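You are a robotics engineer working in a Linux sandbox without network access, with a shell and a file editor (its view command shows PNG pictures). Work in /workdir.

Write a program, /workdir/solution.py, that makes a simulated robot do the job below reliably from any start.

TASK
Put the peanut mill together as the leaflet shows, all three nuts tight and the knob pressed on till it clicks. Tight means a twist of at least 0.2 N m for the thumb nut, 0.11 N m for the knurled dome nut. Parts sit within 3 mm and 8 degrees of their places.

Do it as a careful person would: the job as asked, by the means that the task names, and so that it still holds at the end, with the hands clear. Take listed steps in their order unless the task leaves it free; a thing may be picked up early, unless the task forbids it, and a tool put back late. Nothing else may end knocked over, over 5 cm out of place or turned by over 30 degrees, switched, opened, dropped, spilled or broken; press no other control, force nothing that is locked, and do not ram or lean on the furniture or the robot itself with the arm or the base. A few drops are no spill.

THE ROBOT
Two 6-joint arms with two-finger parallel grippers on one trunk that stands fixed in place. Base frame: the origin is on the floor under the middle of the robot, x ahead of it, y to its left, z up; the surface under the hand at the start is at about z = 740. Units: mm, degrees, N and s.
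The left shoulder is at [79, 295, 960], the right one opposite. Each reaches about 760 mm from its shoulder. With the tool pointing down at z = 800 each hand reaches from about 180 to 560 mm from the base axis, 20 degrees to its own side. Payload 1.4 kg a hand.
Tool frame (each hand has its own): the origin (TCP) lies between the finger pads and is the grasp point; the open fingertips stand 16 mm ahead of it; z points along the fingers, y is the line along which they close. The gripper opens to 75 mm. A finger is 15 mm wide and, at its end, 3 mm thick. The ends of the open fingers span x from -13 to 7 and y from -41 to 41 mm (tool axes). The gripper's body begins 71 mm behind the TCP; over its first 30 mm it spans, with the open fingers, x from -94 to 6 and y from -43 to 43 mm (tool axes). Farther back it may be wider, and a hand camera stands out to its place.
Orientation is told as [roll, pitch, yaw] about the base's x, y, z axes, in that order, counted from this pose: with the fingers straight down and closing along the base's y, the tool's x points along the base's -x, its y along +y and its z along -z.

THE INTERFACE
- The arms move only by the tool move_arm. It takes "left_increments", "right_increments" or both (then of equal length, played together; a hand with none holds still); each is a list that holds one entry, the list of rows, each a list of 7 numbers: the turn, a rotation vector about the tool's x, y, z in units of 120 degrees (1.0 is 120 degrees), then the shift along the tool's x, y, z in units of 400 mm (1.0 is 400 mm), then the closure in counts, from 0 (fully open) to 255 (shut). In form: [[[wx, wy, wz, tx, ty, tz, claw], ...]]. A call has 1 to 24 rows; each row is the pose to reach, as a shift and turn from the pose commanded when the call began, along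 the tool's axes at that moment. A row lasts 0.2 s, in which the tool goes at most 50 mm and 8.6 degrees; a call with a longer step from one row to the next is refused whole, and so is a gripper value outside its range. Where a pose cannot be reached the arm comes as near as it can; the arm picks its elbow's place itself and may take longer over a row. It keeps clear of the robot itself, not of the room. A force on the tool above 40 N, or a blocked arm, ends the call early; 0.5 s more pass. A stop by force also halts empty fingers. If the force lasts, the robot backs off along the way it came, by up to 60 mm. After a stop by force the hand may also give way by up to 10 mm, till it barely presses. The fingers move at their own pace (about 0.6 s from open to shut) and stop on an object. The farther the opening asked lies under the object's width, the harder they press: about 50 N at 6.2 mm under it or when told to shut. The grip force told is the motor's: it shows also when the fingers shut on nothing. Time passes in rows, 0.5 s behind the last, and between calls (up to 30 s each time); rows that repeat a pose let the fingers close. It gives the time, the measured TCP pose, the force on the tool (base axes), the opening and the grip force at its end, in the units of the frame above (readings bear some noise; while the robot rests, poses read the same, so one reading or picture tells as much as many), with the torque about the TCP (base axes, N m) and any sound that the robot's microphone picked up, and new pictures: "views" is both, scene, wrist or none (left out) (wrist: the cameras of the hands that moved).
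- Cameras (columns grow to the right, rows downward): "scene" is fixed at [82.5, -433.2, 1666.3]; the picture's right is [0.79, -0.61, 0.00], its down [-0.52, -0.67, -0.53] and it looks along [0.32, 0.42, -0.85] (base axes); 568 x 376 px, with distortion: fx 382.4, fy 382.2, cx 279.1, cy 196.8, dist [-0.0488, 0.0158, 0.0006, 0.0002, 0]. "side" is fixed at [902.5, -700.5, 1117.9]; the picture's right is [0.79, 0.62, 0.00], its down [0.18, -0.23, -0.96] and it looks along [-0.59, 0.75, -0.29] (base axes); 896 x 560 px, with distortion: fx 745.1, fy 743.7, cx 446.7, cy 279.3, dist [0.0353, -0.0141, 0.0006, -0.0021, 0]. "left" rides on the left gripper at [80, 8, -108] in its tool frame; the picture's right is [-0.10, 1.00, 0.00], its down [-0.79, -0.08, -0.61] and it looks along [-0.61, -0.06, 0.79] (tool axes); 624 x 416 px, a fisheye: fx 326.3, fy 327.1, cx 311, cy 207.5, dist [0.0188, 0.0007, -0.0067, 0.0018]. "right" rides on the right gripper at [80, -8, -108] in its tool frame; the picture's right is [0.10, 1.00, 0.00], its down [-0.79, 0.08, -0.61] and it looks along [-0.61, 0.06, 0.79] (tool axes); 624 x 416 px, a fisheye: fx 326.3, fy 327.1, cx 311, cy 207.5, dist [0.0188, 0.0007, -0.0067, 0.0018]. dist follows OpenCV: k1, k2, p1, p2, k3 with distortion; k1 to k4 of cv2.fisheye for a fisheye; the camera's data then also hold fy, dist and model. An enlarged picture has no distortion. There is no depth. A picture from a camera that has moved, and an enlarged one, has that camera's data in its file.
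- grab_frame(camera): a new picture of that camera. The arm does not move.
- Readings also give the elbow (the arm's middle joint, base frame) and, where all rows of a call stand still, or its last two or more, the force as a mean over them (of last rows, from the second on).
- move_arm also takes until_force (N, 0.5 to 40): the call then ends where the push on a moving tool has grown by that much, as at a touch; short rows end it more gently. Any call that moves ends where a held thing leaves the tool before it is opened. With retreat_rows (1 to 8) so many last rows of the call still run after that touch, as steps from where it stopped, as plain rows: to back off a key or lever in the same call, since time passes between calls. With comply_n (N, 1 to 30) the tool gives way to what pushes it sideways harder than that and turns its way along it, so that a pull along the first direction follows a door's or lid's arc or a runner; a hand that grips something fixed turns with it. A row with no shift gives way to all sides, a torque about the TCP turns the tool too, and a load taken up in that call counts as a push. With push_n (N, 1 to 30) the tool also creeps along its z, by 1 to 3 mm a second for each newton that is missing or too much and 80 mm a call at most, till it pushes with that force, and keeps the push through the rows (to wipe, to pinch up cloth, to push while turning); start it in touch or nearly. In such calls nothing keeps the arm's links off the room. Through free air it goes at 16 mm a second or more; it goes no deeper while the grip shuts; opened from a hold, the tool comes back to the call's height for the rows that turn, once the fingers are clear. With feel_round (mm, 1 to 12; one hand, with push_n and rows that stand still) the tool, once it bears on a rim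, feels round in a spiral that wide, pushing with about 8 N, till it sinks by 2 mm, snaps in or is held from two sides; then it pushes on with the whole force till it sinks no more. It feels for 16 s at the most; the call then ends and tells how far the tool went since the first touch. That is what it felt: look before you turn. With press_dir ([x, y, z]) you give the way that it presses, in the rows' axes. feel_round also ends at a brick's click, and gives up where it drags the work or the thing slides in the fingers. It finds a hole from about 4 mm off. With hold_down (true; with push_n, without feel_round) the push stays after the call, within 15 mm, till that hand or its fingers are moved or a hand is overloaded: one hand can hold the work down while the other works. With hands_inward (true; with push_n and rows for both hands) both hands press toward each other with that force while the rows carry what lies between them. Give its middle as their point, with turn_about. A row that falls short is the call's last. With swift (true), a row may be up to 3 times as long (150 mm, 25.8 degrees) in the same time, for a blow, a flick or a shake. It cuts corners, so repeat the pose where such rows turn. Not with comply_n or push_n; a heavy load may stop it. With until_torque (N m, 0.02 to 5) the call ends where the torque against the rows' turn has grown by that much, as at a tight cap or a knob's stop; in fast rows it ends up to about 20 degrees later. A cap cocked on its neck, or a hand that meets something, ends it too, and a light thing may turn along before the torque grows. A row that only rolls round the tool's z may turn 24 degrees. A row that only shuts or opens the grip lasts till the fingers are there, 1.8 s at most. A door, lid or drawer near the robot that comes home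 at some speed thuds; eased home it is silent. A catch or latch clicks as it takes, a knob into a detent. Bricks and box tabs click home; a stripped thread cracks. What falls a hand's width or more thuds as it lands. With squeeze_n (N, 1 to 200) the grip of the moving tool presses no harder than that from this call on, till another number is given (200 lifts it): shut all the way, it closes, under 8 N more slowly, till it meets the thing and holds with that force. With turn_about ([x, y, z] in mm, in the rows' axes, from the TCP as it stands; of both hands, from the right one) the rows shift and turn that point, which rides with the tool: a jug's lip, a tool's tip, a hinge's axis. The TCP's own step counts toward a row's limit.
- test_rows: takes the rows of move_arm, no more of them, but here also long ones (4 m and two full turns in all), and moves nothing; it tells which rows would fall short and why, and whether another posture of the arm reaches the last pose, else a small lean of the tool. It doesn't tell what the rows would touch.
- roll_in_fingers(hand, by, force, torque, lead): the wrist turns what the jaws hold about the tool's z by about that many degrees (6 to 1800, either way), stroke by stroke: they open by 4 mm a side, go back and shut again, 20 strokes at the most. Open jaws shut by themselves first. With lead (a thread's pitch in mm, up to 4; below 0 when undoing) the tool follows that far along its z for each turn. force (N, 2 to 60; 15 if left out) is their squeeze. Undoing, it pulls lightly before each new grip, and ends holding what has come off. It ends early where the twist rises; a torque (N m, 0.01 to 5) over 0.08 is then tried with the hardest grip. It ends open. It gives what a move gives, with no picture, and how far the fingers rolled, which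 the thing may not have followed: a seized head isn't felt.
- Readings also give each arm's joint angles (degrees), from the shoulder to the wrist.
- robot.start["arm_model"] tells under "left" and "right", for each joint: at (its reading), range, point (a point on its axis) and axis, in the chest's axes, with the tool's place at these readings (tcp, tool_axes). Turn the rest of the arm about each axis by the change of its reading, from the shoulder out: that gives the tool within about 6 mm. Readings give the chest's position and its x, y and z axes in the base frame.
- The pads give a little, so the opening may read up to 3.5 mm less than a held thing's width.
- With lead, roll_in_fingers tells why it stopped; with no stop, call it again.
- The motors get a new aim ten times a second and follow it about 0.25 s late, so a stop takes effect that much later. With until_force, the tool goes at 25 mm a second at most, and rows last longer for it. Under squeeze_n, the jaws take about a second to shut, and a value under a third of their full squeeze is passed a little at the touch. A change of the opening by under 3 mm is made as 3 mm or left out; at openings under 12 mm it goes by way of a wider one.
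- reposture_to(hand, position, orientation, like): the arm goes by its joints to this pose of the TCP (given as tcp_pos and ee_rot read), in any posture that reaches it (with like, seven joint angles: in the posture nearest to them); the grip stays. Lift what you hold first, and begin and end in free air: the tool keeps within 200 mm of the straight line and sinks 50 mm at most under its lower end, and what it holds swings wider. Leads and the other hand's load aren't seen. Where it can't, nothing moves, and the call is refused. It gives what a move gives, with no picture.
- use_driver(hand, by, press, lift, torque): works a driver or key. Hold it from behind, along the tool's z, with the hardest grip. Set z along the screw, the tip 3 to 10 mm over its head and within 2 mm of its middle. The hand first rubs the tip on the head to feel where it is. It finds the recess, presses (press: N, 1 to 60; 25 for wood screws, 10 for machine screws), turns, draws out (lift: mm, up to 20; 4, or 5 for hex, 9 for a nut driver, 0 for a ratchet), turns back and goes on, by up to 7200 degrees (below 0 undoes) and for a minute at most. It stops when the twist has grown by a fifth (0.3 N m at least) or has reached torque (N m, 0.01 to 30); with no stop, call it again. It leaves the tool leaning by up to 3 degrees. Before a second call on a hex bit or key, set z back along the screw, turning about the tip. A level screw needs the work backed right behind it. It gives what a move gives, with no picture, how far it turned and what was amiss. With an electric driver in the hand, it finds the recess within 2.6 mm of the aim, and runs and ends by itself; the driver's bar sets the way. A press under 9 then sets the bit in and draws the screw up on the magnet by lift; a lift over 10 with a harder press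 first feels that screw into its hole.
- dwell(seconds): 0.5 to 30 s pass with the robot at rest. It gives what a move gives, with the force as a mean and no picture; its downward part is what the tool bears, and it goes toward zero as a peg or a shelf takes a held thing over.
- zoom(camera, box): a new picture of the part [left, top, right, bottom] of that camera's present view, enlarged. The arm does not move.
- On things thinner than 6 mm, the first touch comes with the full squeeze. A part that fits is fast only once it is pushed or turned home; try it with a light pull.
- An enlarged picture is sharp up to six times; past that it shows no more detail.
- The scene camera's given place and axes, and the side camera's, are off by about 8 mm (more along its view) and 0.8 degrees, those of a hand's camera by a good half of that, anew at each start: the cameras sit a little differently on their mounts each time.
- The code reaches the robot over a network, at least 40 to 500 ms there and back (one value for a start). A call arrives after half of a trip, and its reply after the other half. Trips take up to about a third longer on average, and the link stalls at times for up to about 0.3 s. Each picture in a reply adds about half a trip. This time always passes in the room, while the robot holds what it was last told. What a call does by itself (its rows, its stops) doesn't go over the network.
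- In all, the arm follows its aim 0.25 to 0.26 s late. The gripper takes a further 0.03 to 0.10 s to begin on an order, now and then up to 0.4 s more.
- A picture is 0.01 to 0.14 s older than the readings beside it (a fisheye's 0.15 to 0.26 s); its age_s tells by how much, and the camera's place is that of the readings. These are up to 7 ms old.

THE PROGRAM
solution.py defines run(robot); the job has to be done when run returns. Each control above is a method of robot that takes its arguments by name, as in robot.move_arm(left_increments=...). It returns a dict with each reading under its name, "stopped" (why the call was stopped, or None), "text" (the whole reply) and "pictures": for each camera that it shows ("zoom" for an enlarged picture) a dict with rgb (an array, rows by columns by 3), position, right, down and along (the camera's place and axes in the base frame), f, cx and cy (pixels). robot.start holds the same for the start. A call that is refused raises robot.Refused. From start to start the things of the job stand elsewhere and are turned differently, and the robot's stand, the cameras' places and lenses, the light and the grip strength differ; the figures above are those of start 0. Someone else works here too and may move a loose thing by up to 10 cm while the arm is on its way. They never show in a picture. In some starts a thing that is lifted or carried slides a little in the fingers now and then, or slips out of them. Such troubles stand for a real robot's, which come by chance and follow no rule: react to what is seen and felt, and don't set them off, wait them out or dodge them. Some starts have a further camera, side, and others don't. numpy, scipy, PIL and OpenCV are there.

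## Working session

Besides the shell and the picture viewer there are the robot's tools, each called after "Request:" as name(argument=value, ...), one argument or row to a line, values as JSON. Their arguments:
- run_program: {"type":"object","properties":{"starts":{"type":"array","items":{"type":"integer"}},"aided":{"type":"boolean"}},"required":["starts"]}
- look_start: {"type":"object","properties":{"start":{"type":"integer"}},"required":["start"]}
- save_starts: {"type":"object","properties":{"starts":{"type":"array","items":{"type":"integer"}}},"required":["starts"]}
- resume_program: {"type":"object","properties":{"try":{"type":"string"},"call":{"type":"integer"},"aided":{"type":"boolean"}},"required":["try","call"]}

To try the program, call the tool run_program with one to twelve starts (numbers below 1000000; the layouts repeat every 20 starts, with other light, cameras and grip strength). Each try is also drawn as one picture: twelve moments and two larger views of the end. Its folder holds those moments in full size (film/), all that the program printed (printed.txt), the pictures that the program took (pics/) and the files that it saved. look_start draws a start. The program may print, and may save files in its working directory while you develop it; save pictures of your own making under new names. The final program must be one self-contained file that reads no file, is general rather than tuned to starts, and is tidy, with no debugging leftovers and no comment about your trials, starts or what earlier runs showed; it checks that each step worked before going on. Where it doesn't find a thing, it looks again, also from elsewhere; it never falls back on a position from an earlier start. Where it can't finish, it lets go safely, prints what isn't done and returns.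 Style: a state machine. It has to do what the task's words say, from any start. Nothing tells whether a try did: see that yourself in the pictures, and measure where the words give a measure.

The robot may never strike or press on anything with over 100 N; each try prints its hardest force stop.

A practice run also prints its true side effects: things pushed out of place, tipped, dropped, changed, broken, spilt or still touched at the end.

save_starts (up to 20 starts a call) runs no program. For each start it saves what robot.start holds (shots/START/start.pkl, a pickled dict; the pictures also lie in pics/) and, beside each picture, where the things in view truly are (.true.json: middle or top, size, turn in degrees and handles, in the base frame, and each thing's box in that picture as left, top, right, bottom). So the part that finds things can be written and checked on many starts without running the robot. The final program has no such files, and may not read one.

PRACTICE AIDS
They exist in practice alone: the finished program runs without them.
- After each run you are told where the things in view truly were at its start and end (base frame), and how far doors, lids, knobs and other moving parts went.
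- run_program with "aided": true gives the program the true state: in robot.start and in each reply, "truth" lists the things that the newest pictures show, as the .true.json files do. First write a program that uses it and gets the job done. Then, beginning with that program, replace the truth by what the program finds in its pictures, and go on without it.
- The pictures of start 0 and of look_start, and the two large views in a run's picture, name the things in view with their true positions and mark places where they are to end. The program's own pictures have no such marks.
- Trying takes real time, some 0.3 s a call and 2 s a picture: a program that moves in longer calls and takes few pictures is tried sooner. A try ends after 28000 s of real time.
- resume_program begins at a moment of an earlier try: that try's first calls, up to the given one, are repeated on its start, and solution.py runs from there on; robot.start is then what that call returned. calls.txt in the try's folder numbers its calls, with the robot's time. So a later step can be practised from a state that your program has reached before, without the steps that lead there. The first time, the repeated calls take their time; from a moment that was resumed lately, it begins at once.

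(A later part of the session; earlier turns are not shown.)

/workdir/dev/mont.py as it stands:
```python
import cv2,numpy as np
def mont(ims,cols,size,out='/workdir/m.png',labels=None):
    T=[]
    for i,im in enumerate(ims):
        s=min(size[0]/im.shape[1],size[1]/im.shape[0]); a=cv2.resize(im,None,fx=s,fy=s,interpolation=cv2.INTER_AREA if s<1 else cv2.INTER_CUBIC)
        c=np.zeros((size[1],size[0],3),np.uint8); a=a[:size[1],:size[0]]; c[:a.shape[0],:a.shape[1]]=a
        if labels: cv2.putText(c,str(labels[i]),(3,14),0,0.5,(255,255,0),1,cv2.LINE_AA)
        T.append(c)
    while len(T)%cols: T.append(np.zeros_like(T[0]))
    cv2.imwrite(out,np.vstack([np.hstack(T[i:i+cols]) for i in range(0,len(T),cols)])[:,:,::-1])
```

```bash
cd /workdir/dev; cat src/i_find.py
```

```text
# ----------------------------------------------------------------------------
# Finding things.
# ----------------------------------------------------------------------------

# The leans, in degrees about their x axes, at which things may come to rest.
LEANS = {
    "cup": (0, 90, 13, 180), "deck": (0, 180, 90), "ring": (0, 22, 90), "shaft": (0, 95), "auger": (0, 90, 25),
    "seal": (0, 14), "hopper": (0, 17, -17, 87, 180), "nut": (0, 38, 20, 55, 90, 130, 155, 180),
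    "lid": (0, 19, 143, 180), "spacer": (0, 28, 90), "crank": (0, 90, -90, 35, -35, 180),
    "dome": (0, 28, 60, 90, 150, 180), "knob": (0, 82, 20, 180),
}
# Directions to look from at one attempt after the other: degrees off the shoulder's line and off the vertical.
VIEWPOINTS = (0, 45), (14, 38), (-14, 52), (22, 55), (-22, 35)
# Lightness, redness and blueness against those of the boards, and their spreads.
BOARD_TINT = (5.12, 0.24, -0.38)
TINTS = {
    "stand": (-0.46, 0.69, 0.24, 0.3, 0.15, 0.12), "cup": (-0.25, 0.0, 0.06, 0.15, 0.05, 0.07),
    "deck": (-0.14, -0.07, 0.17, 0.2, 0.05, 0.08), "ring": (-0.8, -0.03, 0.14, 0.3, 0.07, 0.12),
    "shaft": (-0.7, -0.02, 0.1, 0.28, 0.06, 0.1), "auger": (0.05, -0.14, 0.23, 0.27, 0.06, 0.08),
    "seal": (-0.35, -0.44, 0.65, 0.2, 0.12, 0.12), "hopper": (-0.75, 0.63, 0.11, 0.22, 0.15, 0.09),
    "nut": (-0.68, 0.14, -0.52, 0.3, 0.09, 0.2), "lid": (0.31, -0.19, 0.3, 0.22, 0.05, 0.06),
    "spacer": (-0.41, -0.59, -0.14, 0.22, 0.16, 0.08), "crank": (-0.85, -0.06, 0.22, 0.26, 0.07, 0.11),
    "dome": (-0.38, -0.01, 0.1, 0.28, 0.08, 0.11), "knob": (-0.54, 0.16, -0.16, 0.28, 0.06, 0.08),
}


def grain_of(shape):
    return max(shape.radius / 28, 1.1)


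def attitudes(kind, lean):
    """Rotations that cover all headings at one lean."""
    shape, slant = SHAPES[kind], abs(np.sin(lean))
    span = np.pi if kind in ("stand", "deck", "hopper") and slant < 0.01 else 2 * np.pi
    count = 1 + int(span * shape.radius * (slant if shape.round else 1) / (3.2 * grain_of(shape)))
    spins = np.arange(4 if kind == "auger" else 1) * np.pi / 2
    return [rz(span * k / count) @ rx(lean) @ rz(spin) for k, spin in product(range(count), spins)]


def best_views(views, point, count):
    showing = [view for view in views if view.shows(view.project(point + shift_grid(8, 8))).mean() > 0.7]
    return sorted(showing, key=lambda view: norm(view.T[:3, 3] - point))[:count]


def mask_hands(view):
    """Marks the hand in a picture as blind, which is cheaper than tracing rays past it."""
    balls = carried(inv(view.mount), gripper_balls(round(FULL_OPENING))[:-13])
    for pixel, ball in zip(view.pixels(balls[:, :3]), balls):
        cv2.circle(view.blind, pixel.round().astype(int), int((ball[3] + 2.5) * view.f / norm(ball[:3])), 1, -1)
    view.hands = []
    return view


def tints(view, points):
    """Lightness, redness and blueness at points, and whether the picture shows them."""
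    pixels = view.project(points)
    return view.sample(pixels) @ np.array([[1 / 3, 1, 0], [1 / 3, -1, -1], [1 / 3, 0, 1]]), view.shows(pixels)


class Chart:
    """The colours on a part of the table, as several pictures show them."""

    CELL = 2.0

    def __init__(self, views, boards, centre, reach):
        self.views, self.layers = views, []
        self.points = (shift_grid((*reach, 0), self.CELL) + [*centre[:2], TABLE + 16]).reshape(2 * int(reach[1] / self.CELL) + 1, -1, 3)
        wood = np.array([apply(board.T, shift_grid((100, 130, 0), 8) + 9 * UP) for board in boards])
        for view in views:
            white, shown = tints(view, wood) if boards else (None, np.zeros(1))
            colours, seen = tints(view, self.points)
            colours -= np.median(white[shown], axis=0) if shown.sum() > 100 else BOARD_TINT
            bins = tuple(np.clip(colours / [0.08, 0.025, 0.03] + [24, 40, 40], 0, [39, 79, 79]).astype(int).transpose(2, 0, 1))
            counts = np.zeros((40, 80, 80), np.float32)
            np.add.at(counts, bins, seen)
            common = ndimage.gaussian_filter(counts, 1.0)[bins] / (seen.sum() + 1) / (0.08 * 0.025 * 0.03)
            self.layers.append((colours, common, seen * (300 / norm(self.points - view.T[:3, 3], axis=-1)) ** 2))

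    def candidates(self, kind):
        """The places whose colour speaks most for a kind of thing: (likeness, point)."""
        mean, spread = np.reshape(TINTS[kind], (2, 3))
        blur = np.sort(SHAPES[kind].high - SHAPES[kind].low)[1] / 4 / self.CELL
        total, weight = 0.0, 0.25
        for colours, common, trust in self.layers:
            own = np.exp(-0.5 * np.sum(((colours - mean) / spread) ** 2, -1)) / (15.7 * spread.prod())
            total, weight = total + trust * own / (own + 4 * common + 0.3), weight + trust
        likeness = ndimage.gaussian_filter(total / weight, blur)
        peaks = likeness == ndimage.maximum_filter(likeness, int(4 * blur) + 3)
        return best_first(zip(likeness[peaks], self.points[peaks]))


def recognise(views, kind, point, leans, count=1):
    """The best matches for a kind of thing near a point, each at another lean: (score, pose)."""
    shape, grain, rough, fine = SHAPES[kind], grain_of(SHAPES[kind]), [], []
    for lean in leans:
        poses = [resting(shape, R, point) for R in attitudes(kind, lean * DEG)]
        reach = max(15, 0.45 * np.ptp(apply(poses[0], shape.creases[0])[:, :2], axis=0).max())
        rough += search(views, shape, poses, (reach, reach, 12), grain, down=True)[:1]
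    for score, T in best_first(rough)[:count]:
        for size in (3 * grain, 1.5 * grain):
            score, T = search(views, shape, nudged(shape, T, size), size, grain)[0]
        fine.append((score, T))
    return best_first(fine)


def glance(scene, arm, target, turn, zenith, distance, radius=None):
    """Goes to look at a target, `turn` degrees off the line from the shoulder and `zenith` degrees off the vertical."""
    target = np.array(target, float)
    look_from(scene, arm, target, heading(target - arm.shoulder) + turn * DEG, zenith * DEG, distance)
    scene.robot.dwell(seconds=0.5)
    return snap(scene, arm, target, radius, play=()) if radius else mask_hands(snap(scene, arm, play=()))


def stand_near(view, point, reach):
    poses = [pose(R, [point[0], point[1], TABLE]) for R in attitudes("stand", 0)]
    return search([view], SHAPES["stand"], poses, (reach, reach, 0), 4.0, down=True)[0]


def spot_stand(view):
    """The best match for the stand in a picture of the table: (score, pose)."""
    chart = Chart([view], [], WORKPLACE, (260, 300))
    return best_first([stand_near(view, point, 60) for _, point in chart.candidates("stand")[:5]])[0]


def sight_stand(scene, arm, sightings, attempt):
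    """Finds the stand, looks at it from all round, and calibrates the arms with each new sighting."""
    if not sightings:
        score, T = spot_stand(glance(scene, arm, WORKPLACE, *VIEWPOINTS[attempt % len(VIEWPOINTS)], 400))
        if score < 0.15:
            raise Trouble("the stand is not to be seen")
        scene.stand.T = T
    for turn, zenith, distance in (0, 45, 330), (35, 45, 300), (20, 60, 280), (-20, 60, 280), (-35, 45, 300), (0, 32, 300):
        doubt = 45 if any(s.arm is arm for s in sightings) else 90
        view = glance(scene, arm, apply(scene.stand.T, 35 * UP), turn, zenith, distance, 90 + doubt)
        sighting = Sighting(arm, view, scene.stand, doubt)
        if sighting.agreement > 0.6:
            sightings.append(sighting)
            scene.stand.T = calibrate_arms(scene.arms, sightings)
    if sum(s.arm is arm and gap(s.stand_pose(), scene.stand.T)[0] < 6 for s in sightings) < 5:
        raise Trouble(f"the {arm.name} camera's views of the stand do not agree")


def find_board(views, board, side):
    poses = [pose(rz(yaw * DEG), WORKPLACE + [0, 300 * side, 0]) for yaw in range(-135, -44, 3)]
    frame = Frame(search(views, board.shape, poses, (160, 160, 0), 4.0, down=True)[0][1], np.array([0, 0, 4]) * DEG, [8, 8, 0])
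    if agreement(fit(views, [(board.shape, frame)], (6, 3, 2))) < 0.42:
        raise Trouble(f"the {board.name} is not to be seen")
    board.T = frame.T


def survey(scene, arm, attempt):
    """Charts an arm's half of the table, from other places and farther out at each attempt."""
    board, (turn, zenith) = scene.things[arm.name + " board"], VIEWPOINTS[attempt % len(VIEWPOINTS)]
    views = [glance(scene, arm, WORKPLACE + [-70, y * arm.side, 0], turn, zenith - 12, 340) for y in (170, 300, 430)]
    find_board(views, board, arm.side)
    wide = 1 + 0.5 * min(attempt, 2)
    for x, y in (-1, 1), (1, 1), (1, -1), (-1, -1):
        target = board.T[:3, 3] + [80 * x, 100 * y * arm.side * wide, 0]
        views.append(glance(scene, arm, target, -turn - 20 * y * arm.side, 38 + 5 * x, 320))
    return Chart(views, [board], board.T[:3, 3] + [10, 0, 0], (195 + 50 * (wide - 1), 230 * wide))


def suspects(scene, chart, thing):
    """The places on a chart where a thing may be, the likeliest first."""
    taken = scene.bodies(*scene.boards)
    peaks = [(likeness, point) for likeness, point in chart.candidates(thing.kind)[:40]
             if all(shape.distance(apply(inv(T), point)) > min(thing.shape.radius / 14, 6) for shape, T in taken)
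             and best_views(chart.views, point, 1)][:6]
    found = []
    for likeness, point in peaks:
        if likeness > 0.4 * peaks[0][0]:
            score, T = recognise(best_views(chart.views, point, 3), thing.kind, point, LEANS[thing.kind][:2])[0]
            found.append((score * likeness ** 0.5, apply(T, thing.shape.middle)))
    return [point for _, point in best_first(found)]


def grounded(scene, shape, T):
    """A measured pose, set level if it nearly is, and onto the table or board if it nearly rests there."""
    if abs(T[2, 2]) > np.cos(2.5 * DEG):
        T = about(apply(T, shape.middle), turn_onto(T[:3, 2], UP * T[2, 2] + 1e-6)) @ T
    points = apply(T, shape.rim)
    height = room(np.c_[points, np.zeros(len(points))], [(board.shape, board.T) for board in scene.boards if board.T is not None])
    return shifted(T, -height * UP) if height < 3 else T


def measure(views, kind, point, others):
    """The pose of a thing near a point that fits enlarged pictures best: (agreement, pose)."""
    reckoned, results = [view.frame.T for view in views], []
    for _, T in recognise(views, kind, point, LEANS[kind], 3):
        for view, place in zip(views, reckoned):
            view.frame.__init__(place, *PLAY)
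        results.append(refined(views, SHAPES[kind], T, (1.6 * grain_of(SHAPES[kind]), 1.8, 1), others))
    return best_first(results)[0]


def inspect(scene, arm, thing, point, attempt=0):
    """Measures a thing near a point from two sides. Returns whether it is there."""
    turn, zenith = VIEWPOINTS[attempt % len(VIEWPOINTS)]
    first = 32 * np.sign(wrap(heading(arm.T[:, 1]) - np.pi / 2 - heading(point - arm.shoulder)) + 1e-6)
    views = [glance(scene, arm, point, turn + aside, zenith, 320, 1.2 * thing.shape.radius + 22) for aside in (first, -first)]
    score, T = measure(views, thing.kind, point, scene.bodies(thing, *scene.boards))
    thing.T = grounded(scene, thing.shape, T) if score > 0.65 else None
    return thing.T is not None


def find_things(scene, arm, things, attempt):
    """Looks for things on an arm's half of the table."""
    scene.park()
    chart = survey(scene, arm, attempt)
    for thing in things:
        for point in suspects(scene, chart, thing)[:3]:
            if inspect(scene, arm, thing, point, attempt):
                break


def locate_stand(scene, arm, moved=False):
    """Checks where the stand is, with all that is on it, and looks round for it if it has moved."""
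    stand, mill = scene.stand, scene.mill
    for turn, zenith in VIEWPOINTS:
        view = glance(scene, arm, apply(stand.T, 40 * UP), turn - 10 * arm.side, zenith + 8, 400, 240 if moved else 150)
        if moved:
            T = stand_near(view, stand_near(view, stand.middle, 130)[1][:3, 3], 20)[1]
            T = T if T[:, 0] @ stand.T[:, 0] > 0 else T @ pose(rz(np.pi))
        else:
            T = search([view], stand.shape, [stand.T], (15, 15, 0), 2.0, scene.bodies(stand))[0][1]
        view.frame.__init__(view.frame.T, *PLAY)
        base = Frame(T, np.array([0, 0, 4]) * DEG, [8, 8, 0])
        placed = [(thing.shape, Frame(T @ inv(stand.T) @ thing.T, parent=base)) for thing in mill]
        if agreement(fit([view], placed, (6, 3, 1.5), scene.bodies(*mill)), placed[0][1]) > 0.65:
            for thing, (_, frame) in zip(mill, placed):
                thing.T = frame.T
            return
        moved = True
    raise Trouble("the stand is not where it was")
```

```bash
cd /workdir/dev; cat src/g_look.py; cat lib.py
```

```text
# ----------------------------------------------------------------------------
# Looking with the hand cameras, and calibrating them and the arms.
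# ----------------------------------------------------------------------------

PLAY = 0.2 * DEG, 1.1  # how far a calibrated tool may be from where it is reckoned


def view_pose(arm, target, distance, zenith, yaw, aside=20 * DEG):
    """The tool pose whose camera sees a target `aside` from the direction of the fingers."""
    R = tool_axes(yaw, zenith - aside)
    return pose(R, target - distance * tool_axes(yaw, zenith)[:, 2] - R @ arm.mount[:3, 3])


def look_from(scene, arm, target, yaw, zenith=68 * DEG, distance=270.0):
    """Brings a camera as near as it can get to the given line of sight on a target."""
    obstacles, options = scene.obstacles(arm), []
    for turn, dip, farther in product(range(-75, 76, 15), (0, -10, 10, -20, -32, -42), (0, -30, 30, -60, 60, 100, 160)):
        options.append((-(turn / 25) ** 2 - (dip / 15) ** 2 - (farther / 50) ** 2, distance + farther, zenith + dip * DEG, yaw + turn * DEG))
    for margin, (_, *sight) in product((30, 14), best_first(options)):
        T = view_pose(arm, target, *sight)
        if arm.slack(T) > 5 * DEG and scene.clearance(arm, T, obstacles, FULL_OPENING) > margin:
            scene.travel(arm, T)
            if arm.opening < FULL_OPENING - 3:
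                arm.jaws(FULL_OPENING)
            return
    raise Trouble(f"the {arm.name} camera finds no place to look from")


def snap(scene, arm, centre=None, radius=0.0, play=PLAY):
    """A hand camera's view: all of it, or a ball in it enlarged."""
    if centre is None:
        picture = scene.robot.grab_frame(camera=arm.name)["pictures"][arm.name]
    else:
        local = apply(inv(arm.T @ arm.mount), centre)
        size = np.array(arm.lens["rgb"].shape[1::-1])
        half = np.clip(arm.lens["f"] * np.arctan(radius / norm(local)), size[0] / 12, size[1] / 2 - 1)
        middle = np.clip(lens_pixels(arm.lens, local), half, size - half)
        box = np.r_[middle - half, middle + half].round().astype(int).tolist()
        picture = scene.robot.zoom(camera=arm.name, box=box)["pictures"]["zoom"]
    arm.read = camera_pose(picture) @ inv(arm.told_mount)
    view = View(picture, Frame(arm.T, *play), arm.mount)
    other = scene.other(arm)
    view.hands = [(gripper_shape(round(arm.opening)), view.frame), (gripper_shape(round(other.opening)), Frame(other.T))]
    return view


def fit(views, placed, reaches, others=()):
    """Fits (shape, frame) pairs to pictures, looking ever less far for their edges. Returns the last matches."""
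    for reach in reaches:
        bodies = [(shape, frame.T) for shape, frame in placed] + list(others)
        outlines = [(view, frame, *view.outline(shape, frame.T, bodies)) for view in views for shape, frame in placed]
        matches = [Match(*outline, reach) for outline in outlines if len(outline[2]) > 7]
        if matches:
            adjust(matches, reach * np.array([0.4, 0.3, 0.22, 0.16]))
    return matches


def agreement(matches, frame=None):
    """The share of a frame's edge points that the pictures confirm, from 0 to 1."""
    trust = [m.residuals(0.3)[3] for m in matches if frame in (None, m.frame)]
    return float(np.concatenate(trust).mean() / 0.87) if trust else 0.0


def refined(views, shape, T, reaches, others=()):
    """Fits a single shape. Returns its agreement and its pose."""
    frame = Frame(T, 4 * DEG, 4.0, pivot=apply(T, shape.middle))
    return agreement(fit(views, [(shape, frame)], reaches, others)), frame.T


def nudged(shape, T, size):
    """A pose, and the ones next to it in which the shape's ends have moved by `size` mm."""
    middle, steps = apply(T, shape.middle), (0, -size / shape.radius, size / shape.radius)
    return [about(middle, rot(T[:3, :3] @ turn)) @ T for turn in product(steps, steps, [0] if shape.round else steps)]


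def hunt(views, shape, T, reach, sizes, others=()):
    """Like `refined`, but it also tries poses that lie too far off for a fit to find."""
    found = T
    for size in sizes:
        found = search(views, shape, nudged(shape, found, size), reach, max(size / 4, 0.6), others)[0][1]
        reach = np.minimum(reach, size / 2)
    (score, near), (rival, far) = (refined(views, shape, start, (1.8, 1), others) for start in (T, found))
    return (rival, far) if rival > score + 0.02 else (score, near)


def calibrate_camera(scene, arm):
    """Finds the camera's place on the gripper from the edges of the fingers."""
    tool, camera = Frame(np.eye(4)), Frame(arm.told_mount, 0.3 * DEG, 8.0)
    tips = lens_pixels(arm.lens, apply(inv(arm.told_mount), [0, 0, 0]))
    box = np.r_[tips - [150, 85], tips + [150, 85]].round().astype(int).tolist()
    shots = []
    for opening in (20, 48, FULL_OPENING):
        arm.jaws(opening)
        picture = scene.robot.zoom(camera=arm.name, box=box)["pictures"]["zoom"]
        shots.append((View(picture, camera), *finger_edges(arm.opening)))
    patches = [Patch(view, np.zeros(3), 125, 0.7) for view, _, _ in shots]
    across = shift_grid((12, 12, 0), 0.6) @ camera.T[:3, :3].T
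    depths = np.outer(np.arange(-24, 25, 2), camera.T[:3, 2])
    scores = np.array([sum(patch.scores(points + depth, tangents, across) for patch, (_, points, tangents) in zip(patches, shots))
                       for depth in depths])
    row, column = np.unravel_index(scores.argmax(), scores.shape)
    camera.T = shifted(camera.T, -depths[row] - across[column])
    for reach in (3, 2, 1.2, 0.8):
        matches = [Match(view, tool, points, tangents, reach, weight=3) for view, points, tangents in shots]
        adjust(matches, reach * np.array([0.4, 0.3, 0.2]))
    if agreement(matches) < 0.7:
        raise Trouble(f"the {arm.name} camera does not show its fingers clearly")
    arm.mount = camera.T


class Sighting:
    """Where one camera saw the stand, and how surely."""

    def __init__(self, arm, view, stand, reach):
        start = search([view], stand.shape, [stand.T], (reach, reach, 0), 2.5)[0][1]
        frame = Frame(start, 4 * DEG, 12.0, pivot=apply(start, [0, 0, 20]))
        matches = fit([view], [(stand.shape, frame)], (10, 6, 3, 1.5))
        self.arm, self.q, self.seen = arm, arm.q, inv(view.frame.T) @ frame.T
        self.agreement = agreement(matches)
        spread = 4 * np.linalg.inv(information(matches, frame.T[:3, 3]) + 1e-6 * np.eye(6))
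        self.weights = np.linalg.cholesky(np.linalg.inv(spread + np.diag(np.repeat([0.08 * DEG, 0.5], 3) ** 2))).T

    def stand_pose(self, errors=None):
        return self.arm.pose_at(self.q, errors) @ self.seen


def calibrate_arms(arms, sightings):
    """Sets the arms' errors so that all sightings show one stand, flat on the table. Returns its pose."""
    first = sightings[0].stand_pose()

    def unpack(x):
        stand = pose(rz(heading(first[:, 0]) + x[0] * DEG), [first[0, 3] + x[1], first[1, 3] + x[2], TABLE])
        return stand, {arm: arm.prior + ERROR_SIGMA * part for arm, part in zip(arms, x[3:].reshape(2, -1))}

    def misses(x):
        stand, errors = unpack(x)
        seen = [s.stand_pose(errors[s.arm]) for s in sightings]
        return np.concatenate([x[3:]] + [s.weights @ np.r_[rotvec(T[:3, :3] @ stand[:3, :3].T), (T - stand)[:3, 3]]
                                         for s, T in zip(sightings, seen)])

    result = least_squares(misses, np.zeros(3 + 2 * len(ERROR_SIGMA)), max_nfev=8)
    stand, errors = unpack(least_squares(misses, result.x, loss="soft_l1", f_scale=2.0, max_nfev=8).x)
    for arm in arms:
        arm.errors = errors[arm]
    return stand
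import glob,sys,pickle,time,os
sys.path.insert(0,'/workdir/dev')
for _f in sorted(glob.glob('/workdir/dev/src/*.py')): exec(compile(open(_f).read(),_f,'exec'))
from mont import mont
import kin
np.set_printoptions(precision=2,suppress=True,linewidth=190)
NAMES={'mill stand':'stand','catch cup':'cup','mill deck':'deck','burr ring':'ring','burr shaft':'shaft','feed auger':'auger','seal ring':'seal','mill hopper':'hopper','hopper lid':'lid','crank spacer':'spacer','mill crank':'crank','thumb nut':'nut','knurled dome nut':'dome','crank knob':'knob','burr board':'left board','crank board':'right board'}
def true_things(truth):
    out=[]
    for t in truth:
        n=NAMES.get(t['name'])
        if n in SHAPES and t['tilt']==0:
            R=rz(t['yaw']*DEG); c=np.array(t['centre'])-R@SHAPES[n].middle; c[2]=t['foot_top_z'][0]
            out.append((n,pose(R,c)))
    return out
def draw(view,items,scale=1,others=()):
    im=cv2.resize(view.rgb,None,fx=scale,fy=scale,interpolation=cv2.INTER_CUBIC) if scale!=1 else view.rgb.copy()
    for shape,T in items:
        P,_=view.outline(shape,T,others)
        for u in (view.project(apply(T,P))+0.5)*scale-0.5: cv2.circle(im,(int(u[0]*16),int(u[1]*16)),14,(0,255,255),-1,cv2.LINE_AA,4)
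    return im
def true_views(run):
    L=pickle.load(open(f'/workdir/runs/{run}/log.pkl','rb')); C=pickle.load(open(f'/workdir/runs/{run}/cams2.pkl','rb'))[1]; out=[]
    for l in L:
        if l['kind']=='pic' and l['cam'] in('left','right'):
            c=min(C,key=lambda c:norm(c['C'][:3,3]-l['position']))
            if norm(c['C'][:3,3]-l['position'])<3: v=View(l,Frame(c['Ct'])); v.tag=l['tag']; v.h=l['cam']; out.append(v)
    return out,list({(t['name'],tuple(t['centre'])):t for l in L for t in (l.get('truth') or [])}.values())
def load_survey(n):
    D=pickle.load(open(f'/workdir/runs/018_start{n}/survey.pkl','rb'))
    def un(d):
        v=View(d['pic'],Frame(d['T']),d['mount']); v.hands=[(gripper_shape(75),v.frame),(gripper_shape(75),Frame(d['other']))]; return v
    for k in list(D):
        if k in('left','right'): D[k]=[un(d) for d in D[k]]
        elif k[0]=='first': D[k]=un(D[k])
    return D
SURVEYS=[20,22,23,25,27,28,29,30,32,33,38,39]
def sheet(ims,cols,scale=1,flip=True):
    ims=[cv2.resize(np.ascontiguousarray(i[::-1,::-1] if flip else i),None,fx=scale,fy=scale,interpolation=cv2.INTER_AREA) for i in ims]
    H,W=max(i.shape[0] for i in ims),max(i.shape[1] for i in ims); ims=[cv2.copyMakeBorder(i,0,H-i.shape[0],0,W-i.shape[1],0) for i in ims]; ims+=[0*ims[0]]*(-len(ims)%cols)
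    cv2.imwrite('/workdir/m.png',np.vstack([np.hstack(ims[i:i+cols]) for i in range(0,len(ims),cols)])[...,::-1])
def unpack(d):
    p=dict(d['pic']); p['rgb']=cv2.imdecode(p['rgb'],1); v=View(p,Frame(d['T']),d['mount']); v.hands=[(gripper_shape(o),v.frame if i==0 else Frame(T)) for i,(o,T) in enumerate(d['hands'])]
    return mask_hands(v) if d['masked'] else v
def load_dump(f):
    D=pickle.load(open(f,'rb')); D['views']=[unpack(d) for d in D['views']]; return D
class Rb:
    def __init__(s,n=0): s.start=pickle.load(open(f'/workdir/shots/{n%20}/start.pkl','rb'))
def load_state(f):
    S=pickle.load(open(f,'rb')); sc=Scene(Rb())
    for name,d in S['things'].items(): vars(sc.things[name]).update(d)
    for a,d in zip(sc.arms,S['arms']): vars(a).update(d); a.held=a.held and sc.things[a.held]; a.hold=a.hold and Hold(**a.hold)
    if S['job'][1]: sc.charted()
    sc.truth=S['truth']; return sc
cv2.setNumThreads(1)
```

```bash
cd /workdir/dev; cat src/a_geom.py src/d_vision.py src/e_arm.py
```

```text
from collections import Counter
from dataclasses import dataclass
from enum import Enum, auto
from functools import cached_property, lru_cache
from itertools import combinations, islice, product

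import cv2
import numpy as np
from scipy import ndimage
from scipy.optimize import least_squares
from scipy.spatial import ConvexHull
from scipy.spatial.distance import cdist
from scipy.spatial.transform import Rotation

# ----------------------------------------------------------------------------
# Geometry. Poses are 4 x 4 matrices in mm; angles are in radians.
# ----------------------------------------------------------------------------

DEG = np.pi / 180
UP = np.array([0.0, 0.0, 1.0])
norm = np.linalg.norm


def unit(v):
    v = np.asarray(v, float)
    return v / (norm(v, axis=-1, keepdims=True) + 1e-12)


def rot(vector):
    return cv2.Rodrigues(np.asarray(vector, float))[0]


def rotvec(R):
    sine = np.array([R[2, 1] - R[1, 2], R[0, 2] - R[2, 0], R[1, 0] - R[0, 1]]) / 2
    angle = np.arctan2(norm(sine), (np.trace(R) - 1) / 2)
    return sine / np.sinc(angle / np.pi) if angle < 3 else Rotation.from_matrix(R).as_rotvec()


def rx(a):
    c, s = np.cos(a), np.sin(a)
    return np.array([[1, 0, 0], [0, c, -s], [0, s, c]])


def ry(a):
    c, s = np.cos(a), np.sin(a)
    return np.array([[c, 0, s], [0, 1, 0], [-s, 0, c]])


def rz(a):
    c, s = np.cos(a), np.sin(a)
    return np.array([[c, -s, 0], [s, c, 0], [0, 0, 1]])


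def pose(R=np.eye(3), p=(0, 0, 0)):
    T = np.eye(4)
    T[:3, :3], T[:3, 3] = R, p
    return T


def inv(T):
    return pose(T[:3, :3].T, -T[:3, :3].T @ T[:3, 3])


def rigid(T):
    """A pose, rid of the rounding errors that long products gather."""
    return pose(rot(rotvec(T[:3, :3])), T[:3, 3])


def apply(T, points):
    return np.asarray(points, float) @ T[:3, :3].T + T[:3, 3]


def shifted(T, shift):
    return pose(T[:3, :3], T[:3, 3] + shift)


def about(point, R):
    """The motion that turns by R about a point."""
    return pose(R, point - R @ point)


def angle_between(a, b):
    return float(np.arccos(np.clip(unit(a) @ unit(b), -1, 1)))


def turn_onto(a, b):
    """The smallest turn that takes direction a to direction b."""
    axis = np.cross(a, b)
    if norm(axis) < 1e-9:
        axis = np.cross(a, [0.6, 0.8, 0.0])
    return rot(unit(axis) * angle_between(a, b))


def wrap(angle, period=2 * np.pi):
    return (angle + period / 2) % period - period / 2


def heading(v):
    return float(np.arctan2(v[1], v[0]))


def gap(A, B):
    """Distance and angle between two poses."""
    cos = (np.trace(A[:3, :3].T @ B[:3, :3]) - 1) / 2
    return norm(A[:3, 3] - B[:3, 3]), float(np.arccos(np.clip(cos, -1, 1)))


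def blend(A, B, t):
    turn = rotvec(A[:3, :3].T @ B[:3, :3])
    return pose(A[:3, :3] @ rot(turn * t), A[:3, 3] + (B[:3, 3] - A[:3, 3]) * t)


def best_first(options):
    """Sorts tuples by their first entry, a score."""
    return sorted(options, key=lambda option: -option[0])


def upright(T):
    return pose(turn_onto(T[:3, 2], UP) @ T[:3, :3], T[:3, 3])
# ----------------------------------------------------------------------------
# Pictures, and fitting outlines to them.
# ----------------------------------------------------------------------------


class Frame:
    """A pose that a fit may change against its parent, to within about `turn` and `shift` (base axes) of `home`."""

    def __init__(self, T, turn=0.0, shift=0.0, parent=None, pivot=None, home=None):
        self.T, self.parent = rigid(T), parent
        self.pivot = T[:3, 3].copy() if pivot is None else np.array(pivot, float)
        self.sigma = np.maximum(np.r_[np.broadcast_to(turn, 3), np.broadcast_to(shift, 3)], 1e-6)
        home = T if home is None else home
        self.moved = np.r_[rotvec(T[:3, :3] @ home[:3, :3].T), (T - home)[:3, 3]]

    def chain(self):
        return [self] + (self.parent.chain() if self.parent else [])


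def lens_pixels(lens, rays):
    """Pixels of rays that are given in the camera's axes."""
    x, y, z = rays[..., 0], rays[..., 1], rays[..., 2]
    if lens.get("model") == "fisheye":
        r = np.hypot(x, y) + 1e-9
        t = np.arctan2(r, z)
        gain = t * np.polyval([*lens["dist"][::-1], 1], t * t) / r
    else:
        gain = 1 / np.maximum(z, 1e-3)
    return np.stack([lens["f"] * x * gain + lens["cx"], lens.get("fy", lens["f"]) * y * gain + lens["cy"]], -1)


class View:
    """A picture whose camera sits at `mount` on a frame."""

    def __init__(self, picture, frame, mount=np.eye(4)):
        self.picture, self.frame, self.mount = picture, frame, mount
        self.f, self.rgb = picture["f"], picture["rgb"]
        self.size = np.array(self.rgb.shape[1::-1])
        self.image = cv2.GaussianBlur(np.log(self.rgb.astype(np.float32) + 24), (0, 0), 0.8)
        self.levels = {0: self.image, 1: self.image}
        self.hands = []
        self.blind = np.zeros(self.rgb.shape[:2], np.uint8)

    @property
    def T(self):
        return self.frame.T @ self.mount

    def pixels(self, rays):
        return lens_pixels(self.picture, rays)

    def project(self, points):
        return self.pixels(apply(inv(self.T), points))

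    def shows(self, pixels):
        inside = np.all((pixels > 2) & (pixels < self.size - 3), axis=-1)
        at = np.clip(pixels, 0, self.size - 1).astype(int)
        return inside & (self.blind[at[..., 1], at[..., 0]] == 0)

    def sample(self, pixels, image=None):
        pixels = np.clip(pixels, -9, 9999).astype(np.float32)
        return cv2.remap(self.image if image is None else image, pixels, None, cv2.INTER_LINEAR,
                         borderMode=cv2.BORDER_REPLICATE)

    def blurred(self, pixels):
        """The image, smoothed for samples that lie so many pixels apart."""
        level = int(round(2 * np.log2(max(pixels, 1))))
        if level not in self.levels:
            self.levels[level] = cv2.GaussianBlur(self.image, (0, 0), 0.42 * 2 ** (level / 2))
        return self.levels[level]

    def outline(self, shape, T, others=()):
        """The edges of a shape that this picture shows, past other (shape, pose) pairs."""
        eye = self.T[:3, 3]
        points, tangents = shape.outline(apply(inv(T), eye))
        world = apply(T, points)
        seen = self.shows(self.project(world))
        screens = [(other, place, -0.15) for other, place in others if place is not T]
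        for other, place, margin in screens + [(hand, frame.T, 0.8) for hand, frame in self.hands]:
            if seen.any():
                back = inv(place)
                seen[seen] = ~other.hides(apply(back, world[seen]), apply(back, eye), margin)
        return points[seen], tangents[seen]


def edge_field(image, floor):
    """Per pixel, the doubled angle of the colour gradient as a vector that saturates at length 1."""
    gx = cv2.Sobel(image, cv2.CV_32F, 1, 0, scale=1 / 8)
    gy = cv2.Sobel(image, cv2.CV_32F, 0, 1, scale=1 / 8)
    ones = np.ones((1, 3), np.float32)
    xx, yy, xy = (cv2.transform(a, ones) for a in (gx * gx, gy * gy, gx * gy))
    power = xx + yy
    scale = 1 / (power + 0.5 * cv2.blur(power, (5, 5)) + floor ** 2)
    return cv2.merge([(xx - yy) * scale, 2 * xy * scale]) * 1.25


def doubled_normals(along):
    along = unit(along)
    return np.stack([along[..., 1] ** 2 - along[..., 0] ** 2, -2 * along[..., 0] * along[..., 1]], -1)


class Patch:
    """The edges in a picture round a point, as a camera would see them that looks at it, or straight down."""

    def __init__(self, view, centre, radius, grain, down=False):
        C = view.T
        self.eye = C[:3, 3]
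        self.axes = turn_onto(C[:3, 2], -UP if down else centre - self.eye) @ C[:3, :3]
        aside, depth = np.split((centre - self.eye) @ self.axes, [2])
        half = int(radius / grain) + 2
        self.f, self.corner = depth[0] / grain, aside / grain - half
        u, v = np.meshgrid(*(self.corner[:, None] + np.arange(2 * half + 1)))
        pixels = view.pixels(np.stack([u, v, 0 * u + self.f], -1) @ (self.axes.T @ C[:3, :3]))
        image = view.sample(pixels, view.blurred(view.f * grain / norm(centre - self.eye)))
        self.field = cv2.GaussianBlur(edge_field(image, 0.016) * view.shows(pixels)[..., None], (0, 0), 0.6)

    def flat(self, points):
        P = (points - self.eye) @ self.axes
        return P[:, :2] / P[:, 2:] * self.f - self.corner

    def scores(self, points, tangents, shifts):
        """How well edges (base frame) match at each of the shifts, summed over their points."""
        if len(points) < 5:
            return np.zeros(len(shifts))
        at = self.flat(points)
        low = np.floor(at.min(0))
        cells = np.round(at - low).astype(int)
        template = np.zeros((*(cells.max(0)[::-1] + 1), 2), np.float32)
        if max(template.shape) > len(self.field):
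            return np.zeros(len(shifts))
        np.add.at(template, (cells[:, 1], cells[:, 0]), doubled_normals(self.flat(points + 0.1 * tangents) - at))
        table = cv2.matchTemplate(self.field, template, cv2.TM_CCORR)
        middle = points.mean(0, keepdims=True)
        corners = low + self.flat(middle + shifts) - self.flat(middle)
        return ndimage.map_coordinates(table, corners.T[::-1], order=1)


def shift_grid(reach, step):
    """All shifts within a reach along x, y and z."""
    axes = [np.arange(-int(r / s), int(r / s) + 1) * s for r, s, _ in np.broadcast(reach, step, UP)]
    return np.stack(np.meshgrid(*axes), -1).reshape(-1, 3)


def search(views, shape, poses, reach, grain, others=(), down=False):
    """Slides each pose of a shape to where the pictures match it best. Returns (score, pose), best first."""
    middles = np.array([apply(T, shape.middle) for T in poses])
    radius = shape.radius + 1.3 * np.max(reach) + norm(middles - middles.mean(0), axis=1).max()
    patches = [Patch(view, middles.mean(0), 1.15 * radius, grain, down) for view in views]
    shifts = shift_grid(reach, grain * np.array([0.8, 0.8, 1.4 if down else 0.8]))
    results = []
    for T in poses:
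        outlines = [view.outline(shape, T, others) for view in views]
        scores = sum(patch.scores(apply(T, points), tangents @ T[:3, :3].T, shifts)
                     for patch, (points, tangents) in zip(patches, outlines))
        count = sum(len(points) for points, _ in outlines) + 10
        results.append((scores.max() / count, shifted(T, shifts[scores.argmax()])))
    return best_first(results)


class Match:
    """The colour steps that one picture shows across the edges of one shape, within `reach` mm."""

    def __init__(self, view, frame, points, tangents, reach, weight=1.0):
        self.view, self.frame, self.points, self.weight = view, frame, points, weight
        M = inv(view.T) @ frame.T
        X = apply(M, points)
        self.depth = float(norm(X, axis=1).mean())
        rays = unit(X)
        self.normals = unit(np.cross(rays, tangents @ M[:3, :3].T))
        along = np.cross(self.normals, rays)
        self.pixel = self.depth / view.f
        step = max(0.7 * self.pixel, reach / 20)
        n = max(int(reach / step), 5) + 2
        lines = rays[:, None] + self.normals[:, None] * (np.arange(-n, n + 1) * step / self.depth)[:, None]
        spread = max(self.pixel, 0.3) / self.depth
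        pixels = [view.pixels(lines + k * spread * along[:, None]) for k in (-1, 0, 1)]
        profile = sum(view.sample(p) for p in pixels) / 3
        slope = norm(profile[:, 2:] - profile[:, :-2], axis=2) * view.shows(pixels[1][:, 1:-1])
        left, mid, right = slope[:, :-2], slope[:, 1:-1], slope[:, 2:]
        peaks = np.where((mid > left) & (mid >= right) & (left > 0) & (right > 0), mid, 0)
        fine = 0.5 * (right - left) / np.maximum(2 * mid - left - right, 1e-6)
        order = np.argsort(-peaks, axis=1)[:, :5]
        peaks = np.take_along_axis(peaks, order, 1)
        self.found = (order - (n - 2) + np.clip(np.take_along_axis(fine, order, 1), -1, 1)) * step
        self.strength = peaks ** 3 / (peaks ** 3 + 0.035 ** 3 + (0.25 * peaks[:, :1]) ** 3)

    def residuals(self, sigma):
        """Per edge point: place, direction of the miss, miss in mm, and the trust in it."""
        C = self.view.T
        world = apply(self.frame.T, self.points)
        normals = self.normals @ C[:3, :3].T
        reach = norm(world - C[:3, 3], axis=1)
        miss = self.found - (np.sum((world - C[:3, 3]) * normals, 1) * self.depth / reach)[:, None]
        like = self.strength * np.exp(-0.5 * (miss / max(sigma, 0.7 * self.pixel)) ** 2)
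        total = like.sum(1)
        mean = (like ** 2 * miss).sum(1) / ((like ** 2).sum(1) + 1e-12)
        return world, normals * (self.depth / reach)[:, None], mean, total / (total + 0.15)

    def score(self, sigma=0.3):
        return float(self.residuals(sigma)[3].mean())


def information(matches, pivot):
    """How firmly the matches fix a turn about the pivot and a shift."""
    total = np.zeros((6, 6))
    for m in matches:
        world, normals, _, trust = m.residuals(0.3)
        J = np.c_[np.cross(world - pivot, normals), normals]
        total += J.T @ (J * trust[:, None]) / (0.35 + m.pixel ** 2)
    return total


def adjust(matches, sigmas):
    """Moves all frames that the matches hang on till the edges agree, ever more strictly."""
    frames = list({id(f): f for m in matches for f in m.frame.chain() + m.view.frame.chain()}.values())
    column = {id(f): slice(6 * i, 6 * i + 6) for i, f in enumerate(frames)}
    scale = np.concatenate([f.sigma for f in frames])
    for sigma in sigmas:
        H, g = np.eye(len(scale)), -np.concatenate([f.moved for f in frames]) / scale
        for m in matches:
            world, normals, miss, trust = m.residuals(sigma)
            J = np.zeros((len(world), len(scale)))
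            for sign, chain in ((1, m.frame.chain()), (-1, m.view.frame.chain())):
                for f in chain:
                    J[:, column[id(f)]] += sign * np.c_[np.cross(world - f.pivot, normals), normals]
            J *= scale
            w = m.weight * trust / (0.5 ** 2 + m.pixel ** 2 + sigma ** 2)
            H += J.T @ (J * w[:, None])
            g += J.T @ (w * miss)
        step = np.linalg.solve(H, g) * scale
        motion = {id(f): shifted(about(f.pivot, rot(step[column[id(f)]][:3])), step[column[id(f)]][3:]) for f in frames}
        for f in frames:
            f.moved += step[column[id(f)]]
            for link in f.chain():
                f.T, f.pivot = motion[id(link)] @ f.T, apply(motion[id(link)], f.pivot)
# ----------------------------------------------------------------------------
# The arms: kinematics, the errors of their readings, and plain motions.
# ----------------------------------------------------------------------------

DOWN = np.diag([-1.0, 1.0, -1.0])
UPPER, FORE, FORE_BEND, WRIST = 264.0, np.hypot(245, 60), np.arctan2(60, 245), 74.0
HAND = np.array([44.0, 0.0, 166.3])
JOINTS_LOW = np.array([-100, -45, 24, -84, -82, -114]) * DEG
JOINTS_HIGH = np.array([100, 110, 160, 84, 82, 114]) * DEG
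# What is known beforehand of an arm's errors: lean (2) and shift (3) of its foot, joint offsets (6), sag (3).
ERROR_MEAN = np.r_[np.array([0.2, -0.7]) * DEG, 0, 0, 1, np.array([0, 0.4, 0, 0, 0, 0, 0.3, 0.3, 0.8]) * DEG]
ERROR_SIGMA = np.r_[np.array([0.15, 0.25]) * DEG, 12, 4, 5, np.array([0.7, 0.6, 0.7, 3, 3, 3, 0.3, 0.5, 0.5]) * DEG]
STIFFNESS = np.array([80.0, 80, 80, 12, 12, 12])  # of the joints, N m per radian
GIVE = 98.0  # how far an aim may lie beyond the tool
FULL_OPENING = 75.0


class Trouble(Exception):
    """Something did not go as planned."""


def tool_axes(yaw, tilt):
    """The tool, leaning forward by `tilt` about the line along which the fingers close."""
    return rz(yaw) @ ry(-tilt) @ DOWN


def camera_pose(picture):
    R = Rotation.from_matrix(np.array([picture["right"], picture["down"], picture["along"]]).T)
    return pose(R.as_matrix(), picture["position"])


def eased(count):
    """Fractions of a way that start and end gently, at most 1 / count apart."""
    steps = np.r_[0.3, 0.7, np.ones(max(int(np.ceil(count - 1.8)), 0)), 0.6, 0.2] if count > 1 else np.ones(1)
    return np.cumsum(steps) / steps.sum()


class Arm:
    """One arm. `read` and `command` are poses as the motors count them; all others are true poses."""

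    def __init__(self, robot, name):
        self.robot, self.name, self.side = robot, name, 1 if name == "left" else -1
        self.shoulder = np.array([60.0, 300.0 * self.side, 960.0])
        self.prior = ERROR_MEAN * np.r_[self.side, np.ones(len(ERROR_MEAN) - 1)]
        self.errors, self.bias = self.prior.copy(), np.eye(4)
        self.clicked = False
        self.note(robot.start)
        self.command, self.claw, self.trim = self.read.copy(), 0.0, np.zeros(6)
        self.lens = robot.start["pictures"][name]
        self.told_mount = inv(self.read) @ camera_pose(self.lens)
        self.mount = self.told_mount.copy()
        self.hold = self.held = self.grip = None

    def note(self, reply):
        turn = Rotation.from_euler("xyz", reply[self.name + "_ee_rot"], degrees=True)
        self.read = pose(turn.as_matrix() @ DOWN, reply[self.name + "_tcp_pos"])
        self.opening = reply[self.name + "_opening"]
        self.force = np.array(reply[self.name + "_contact_force"])
        self.moment = np.array(reply[self.name + "_moment"])
        self.clicked |= "snap" in reply["text"] or "click" in reply["text"]
        self.reply = reply

    def links(self, q):
        """The elbow's place, and the poses of the wrist and the tool."""
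        A = rz(q[0])
        elbow = self.shoulder + 20 * A[:, 0] + A @ ry(q[1])[:, 2] * UPPER
        wrist = pose(A @ ry(q[1] + q[2] + q[3]), elbow + A @ ry(q[1] + q[2] - FORE_BEND)[:, 2] * FORE)
        R = wrist[:3, :3] @ rx(q[4]) @ rz(q[5])
        return elbow, wrist, pose(R, apply(wrist, WRIST * UP) + R @ HAND)

    def solve(self, T):
        """Joint angles for a pose; beyond reach, the elbow comes out straight."""
        w = T[:3, 3] - T[:3, :3] @ HAND - self.shoulder
        M = rz(-heading(w)) @ T[:3, :3]
        pitch = np.arctan2(M[0, 2], M[2, 2]) % (2 * np.pi)
        r, z = norm(w[:2]) - 20 - WRIST * np.sin(pitch), w[2] - WRIST * np.cos(pitch)
        bend = np.arccos(np.clip((r * r + z * z - UPPER ** 2 - FORE ** 2) / (2 * UPPER * FORE), -1, 1))
        lean = np.arctan2(r, z) - np.arctan2(FORE * np.sin(bend), UPPER + FORE * np.cos(bend))
        return np.array([heading(w), lean, bend + FORE_BEND, pitch - lean - bend - FORE_BEND,
                         -np.arcsin(np.clip(M[1, 2], -1, 1)), np.arctan2(M[1, 0], M[1, 1])])

    def foot(self, errors):
        return self.bias @ shifted(about(self.shoulder, rx(errors[0]) @ ry(errors[1])), errors[2:5])

    def joint_errors(self, q, errors):
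        upper, fore, hand = np.sin([q[1], q[1] + q[2] - FORE_BEND, q[1] + q[2] + q[3]])
        return errors[5:11] + np.r_[0, errors[11:] * [upper + 0.6 * fore, fore, hand], 0, 0]

    def pose_at(self, q, errors=None):
        errors = self.errors if errors is None else errors
        return self.foot(errors) @ self.links(q + self.joint_errors(q, errors))[2]

    def joints_for(self, T):
        q = self.solve(inv(self.foot(self.errors)) @ T)
        return q - self.joint_errors(q - self.joint_errors(q, self.errors), self.errors)

    def slack(self, T):
        """How far the joints stay from their limits at a pose; below zero it is out of reach."""
        q = self.joints_for(T)
        return min((q - JOINTS_LOW).min(), (JOINTS_HIGH - q).min())

    @property
    def q(self):
        return self.solve(self.read)

    @property
    def T(self):
        return self.pose_at(self.q)

    def seen_at(self, T):
        """Takes note of where a picture shows the tool to be."""
        self.bias = rigid(T @ inv(self.T) @ self.bias)

    def aim(self, q):
        T, (turn, shift) = self.links(q)[2], self.trim.reshape(2, 3) @ rz(q[0]).T
        return pose(rot(turn) @ T[:3, :3], T[:3, 3] + shift)

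    def bearing(self, goal, force):
        """The aim with which the soft joints press straight down with a force while the tool is held at a pose."""
        q = self.joints_for(goal)
        levers = np.array([(self.links(q + nudge)[2] - self.links(q)[2])[2, 3] for nudge in 1e-3 * np.eye(6)])
        return self.aim(q - levers * force / STIFFNESS)

    def strength(self, goal):
        """The hardest such press before the arm counts as blocked."""
        return 20 * GIVE / gap(self.bearing(goal, 20), self.links(self.joints_for(goal))[2])[0]

    def play(self, aims, **options):
        """Sends a row for each aim. Returns whether a torque that was asked for ended it."""
        for first in range(0, len(aims), 24):
            steps = [inv(self.command) @ T for T in aims[first:first + 24]]
            rows = [np.r_[rotvec(D[:3, :3]) / (120 * DEG), D[:3, 3] / 400, self.claw].tolist() for D in steps]
            self.note(self.robot.move_arm(**{self.name + "_increments": [rows]}, **options))
            self.command = aims[first + len(rows) - 1]
            stop = self.reply["stopped"] or ("out of reach" if "out of reach" in self.reply["text"] else None)
            if stop:
                self.command, self.trim = self.read.copy(), np.zeros(6)
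                if "until_torque" in options and "torque" in stop:
                    return True
                raise Trouble(f"the {self.name} arm stopped: {stop}")
        return False

    def follow(self, poses, **options):
        return self.play([self.aim(self.joints_for(T)) for T in poses], **options)

    def glide(self, end, step):
        distance, angle = gap(self.command, end)
        self.play([blend(self.command, end, t) for t in eased(max(distance / step, angle / (6 * DEG)))] + [end])

    def line(self, goal, step=20.0):
        """Goes straight to a pose, by at most `step` mm a row."""
        self.glide(self.aim(self.joints_for(goal)), step)

    def relax(self):
        """Stops pushing and pulling."""
        self.trim = np.zeros(6)
        self.glide(self.read, 8.0)

    def sweep(self, route, step):
        """Goes by its joints through the postures of a route."""
        aims, here = [], self.solve(self.command)
        for there in (self.solve(self.aim(q)) for q in route):
            probes = [self.links(q)[2] for q in np.linspace(here, there, 13)]
            distance, angle = np.max([gap(A, B) for A, B in zip(probes, probes[1:])], axis=0)
            count = max(12 * distance / step, 12 * angle / (8 * DEG), np.abs(there - here).max() / (8 * DEG))
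            aims += [self.links(here + (there - here) * t)[2] for t in eased(count)]
            here = there
        self.play(aims)

    def miss(self, goal):
        """The turn and shift that are still missing to a pose."""
        T = self.T
        return np.r_[rotvec(goal[:3, :3] @ T[:3, :3].T), goal[:3, 3] - T[:3, 3]]

    def make_up(self, miss, height=True):
        """Aims beyond the goal by what friction and weight hold the tool back."""
        limit = np.r_[[5 * DEG] * 3, 18, 8, 24] if self.held else np.r_[[1.5 * DEG] * 3, 6, 6, 8]
        local = (miss.reshape(2, 3) @ rz(self.q[0])).ravel()
        self.trim = np.clip(self.trim + local * [0.7, 0.7, 0.7, 0.8, 0.8, 0.75 * height], -limit, limit)

    def settle(self, goal, across=0.6, height=1.3, angle=0.7 * DEG, step=20.0, tries=6):
        """Goes straight to a pose and corrects till the readings show the tool there."""
        for _ in range(tries):
            self.line(goal, step)
            miss = self.miss(goal)
            if norm(miss[3:5]) < across and abs(miss[5]) < height and norm(miss[:3]) < angle:
                return
            self.make_up(miss, abs(miss[5]) > 0.6 * height)

    def jaws(self, opening, squeeze=200):
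        self.claw = 255 * (1 - min(opening, FULL_OPENING) / FULL_OPENING)
        self.play([self.command] * 2, squeeze_n=squeeze)
```

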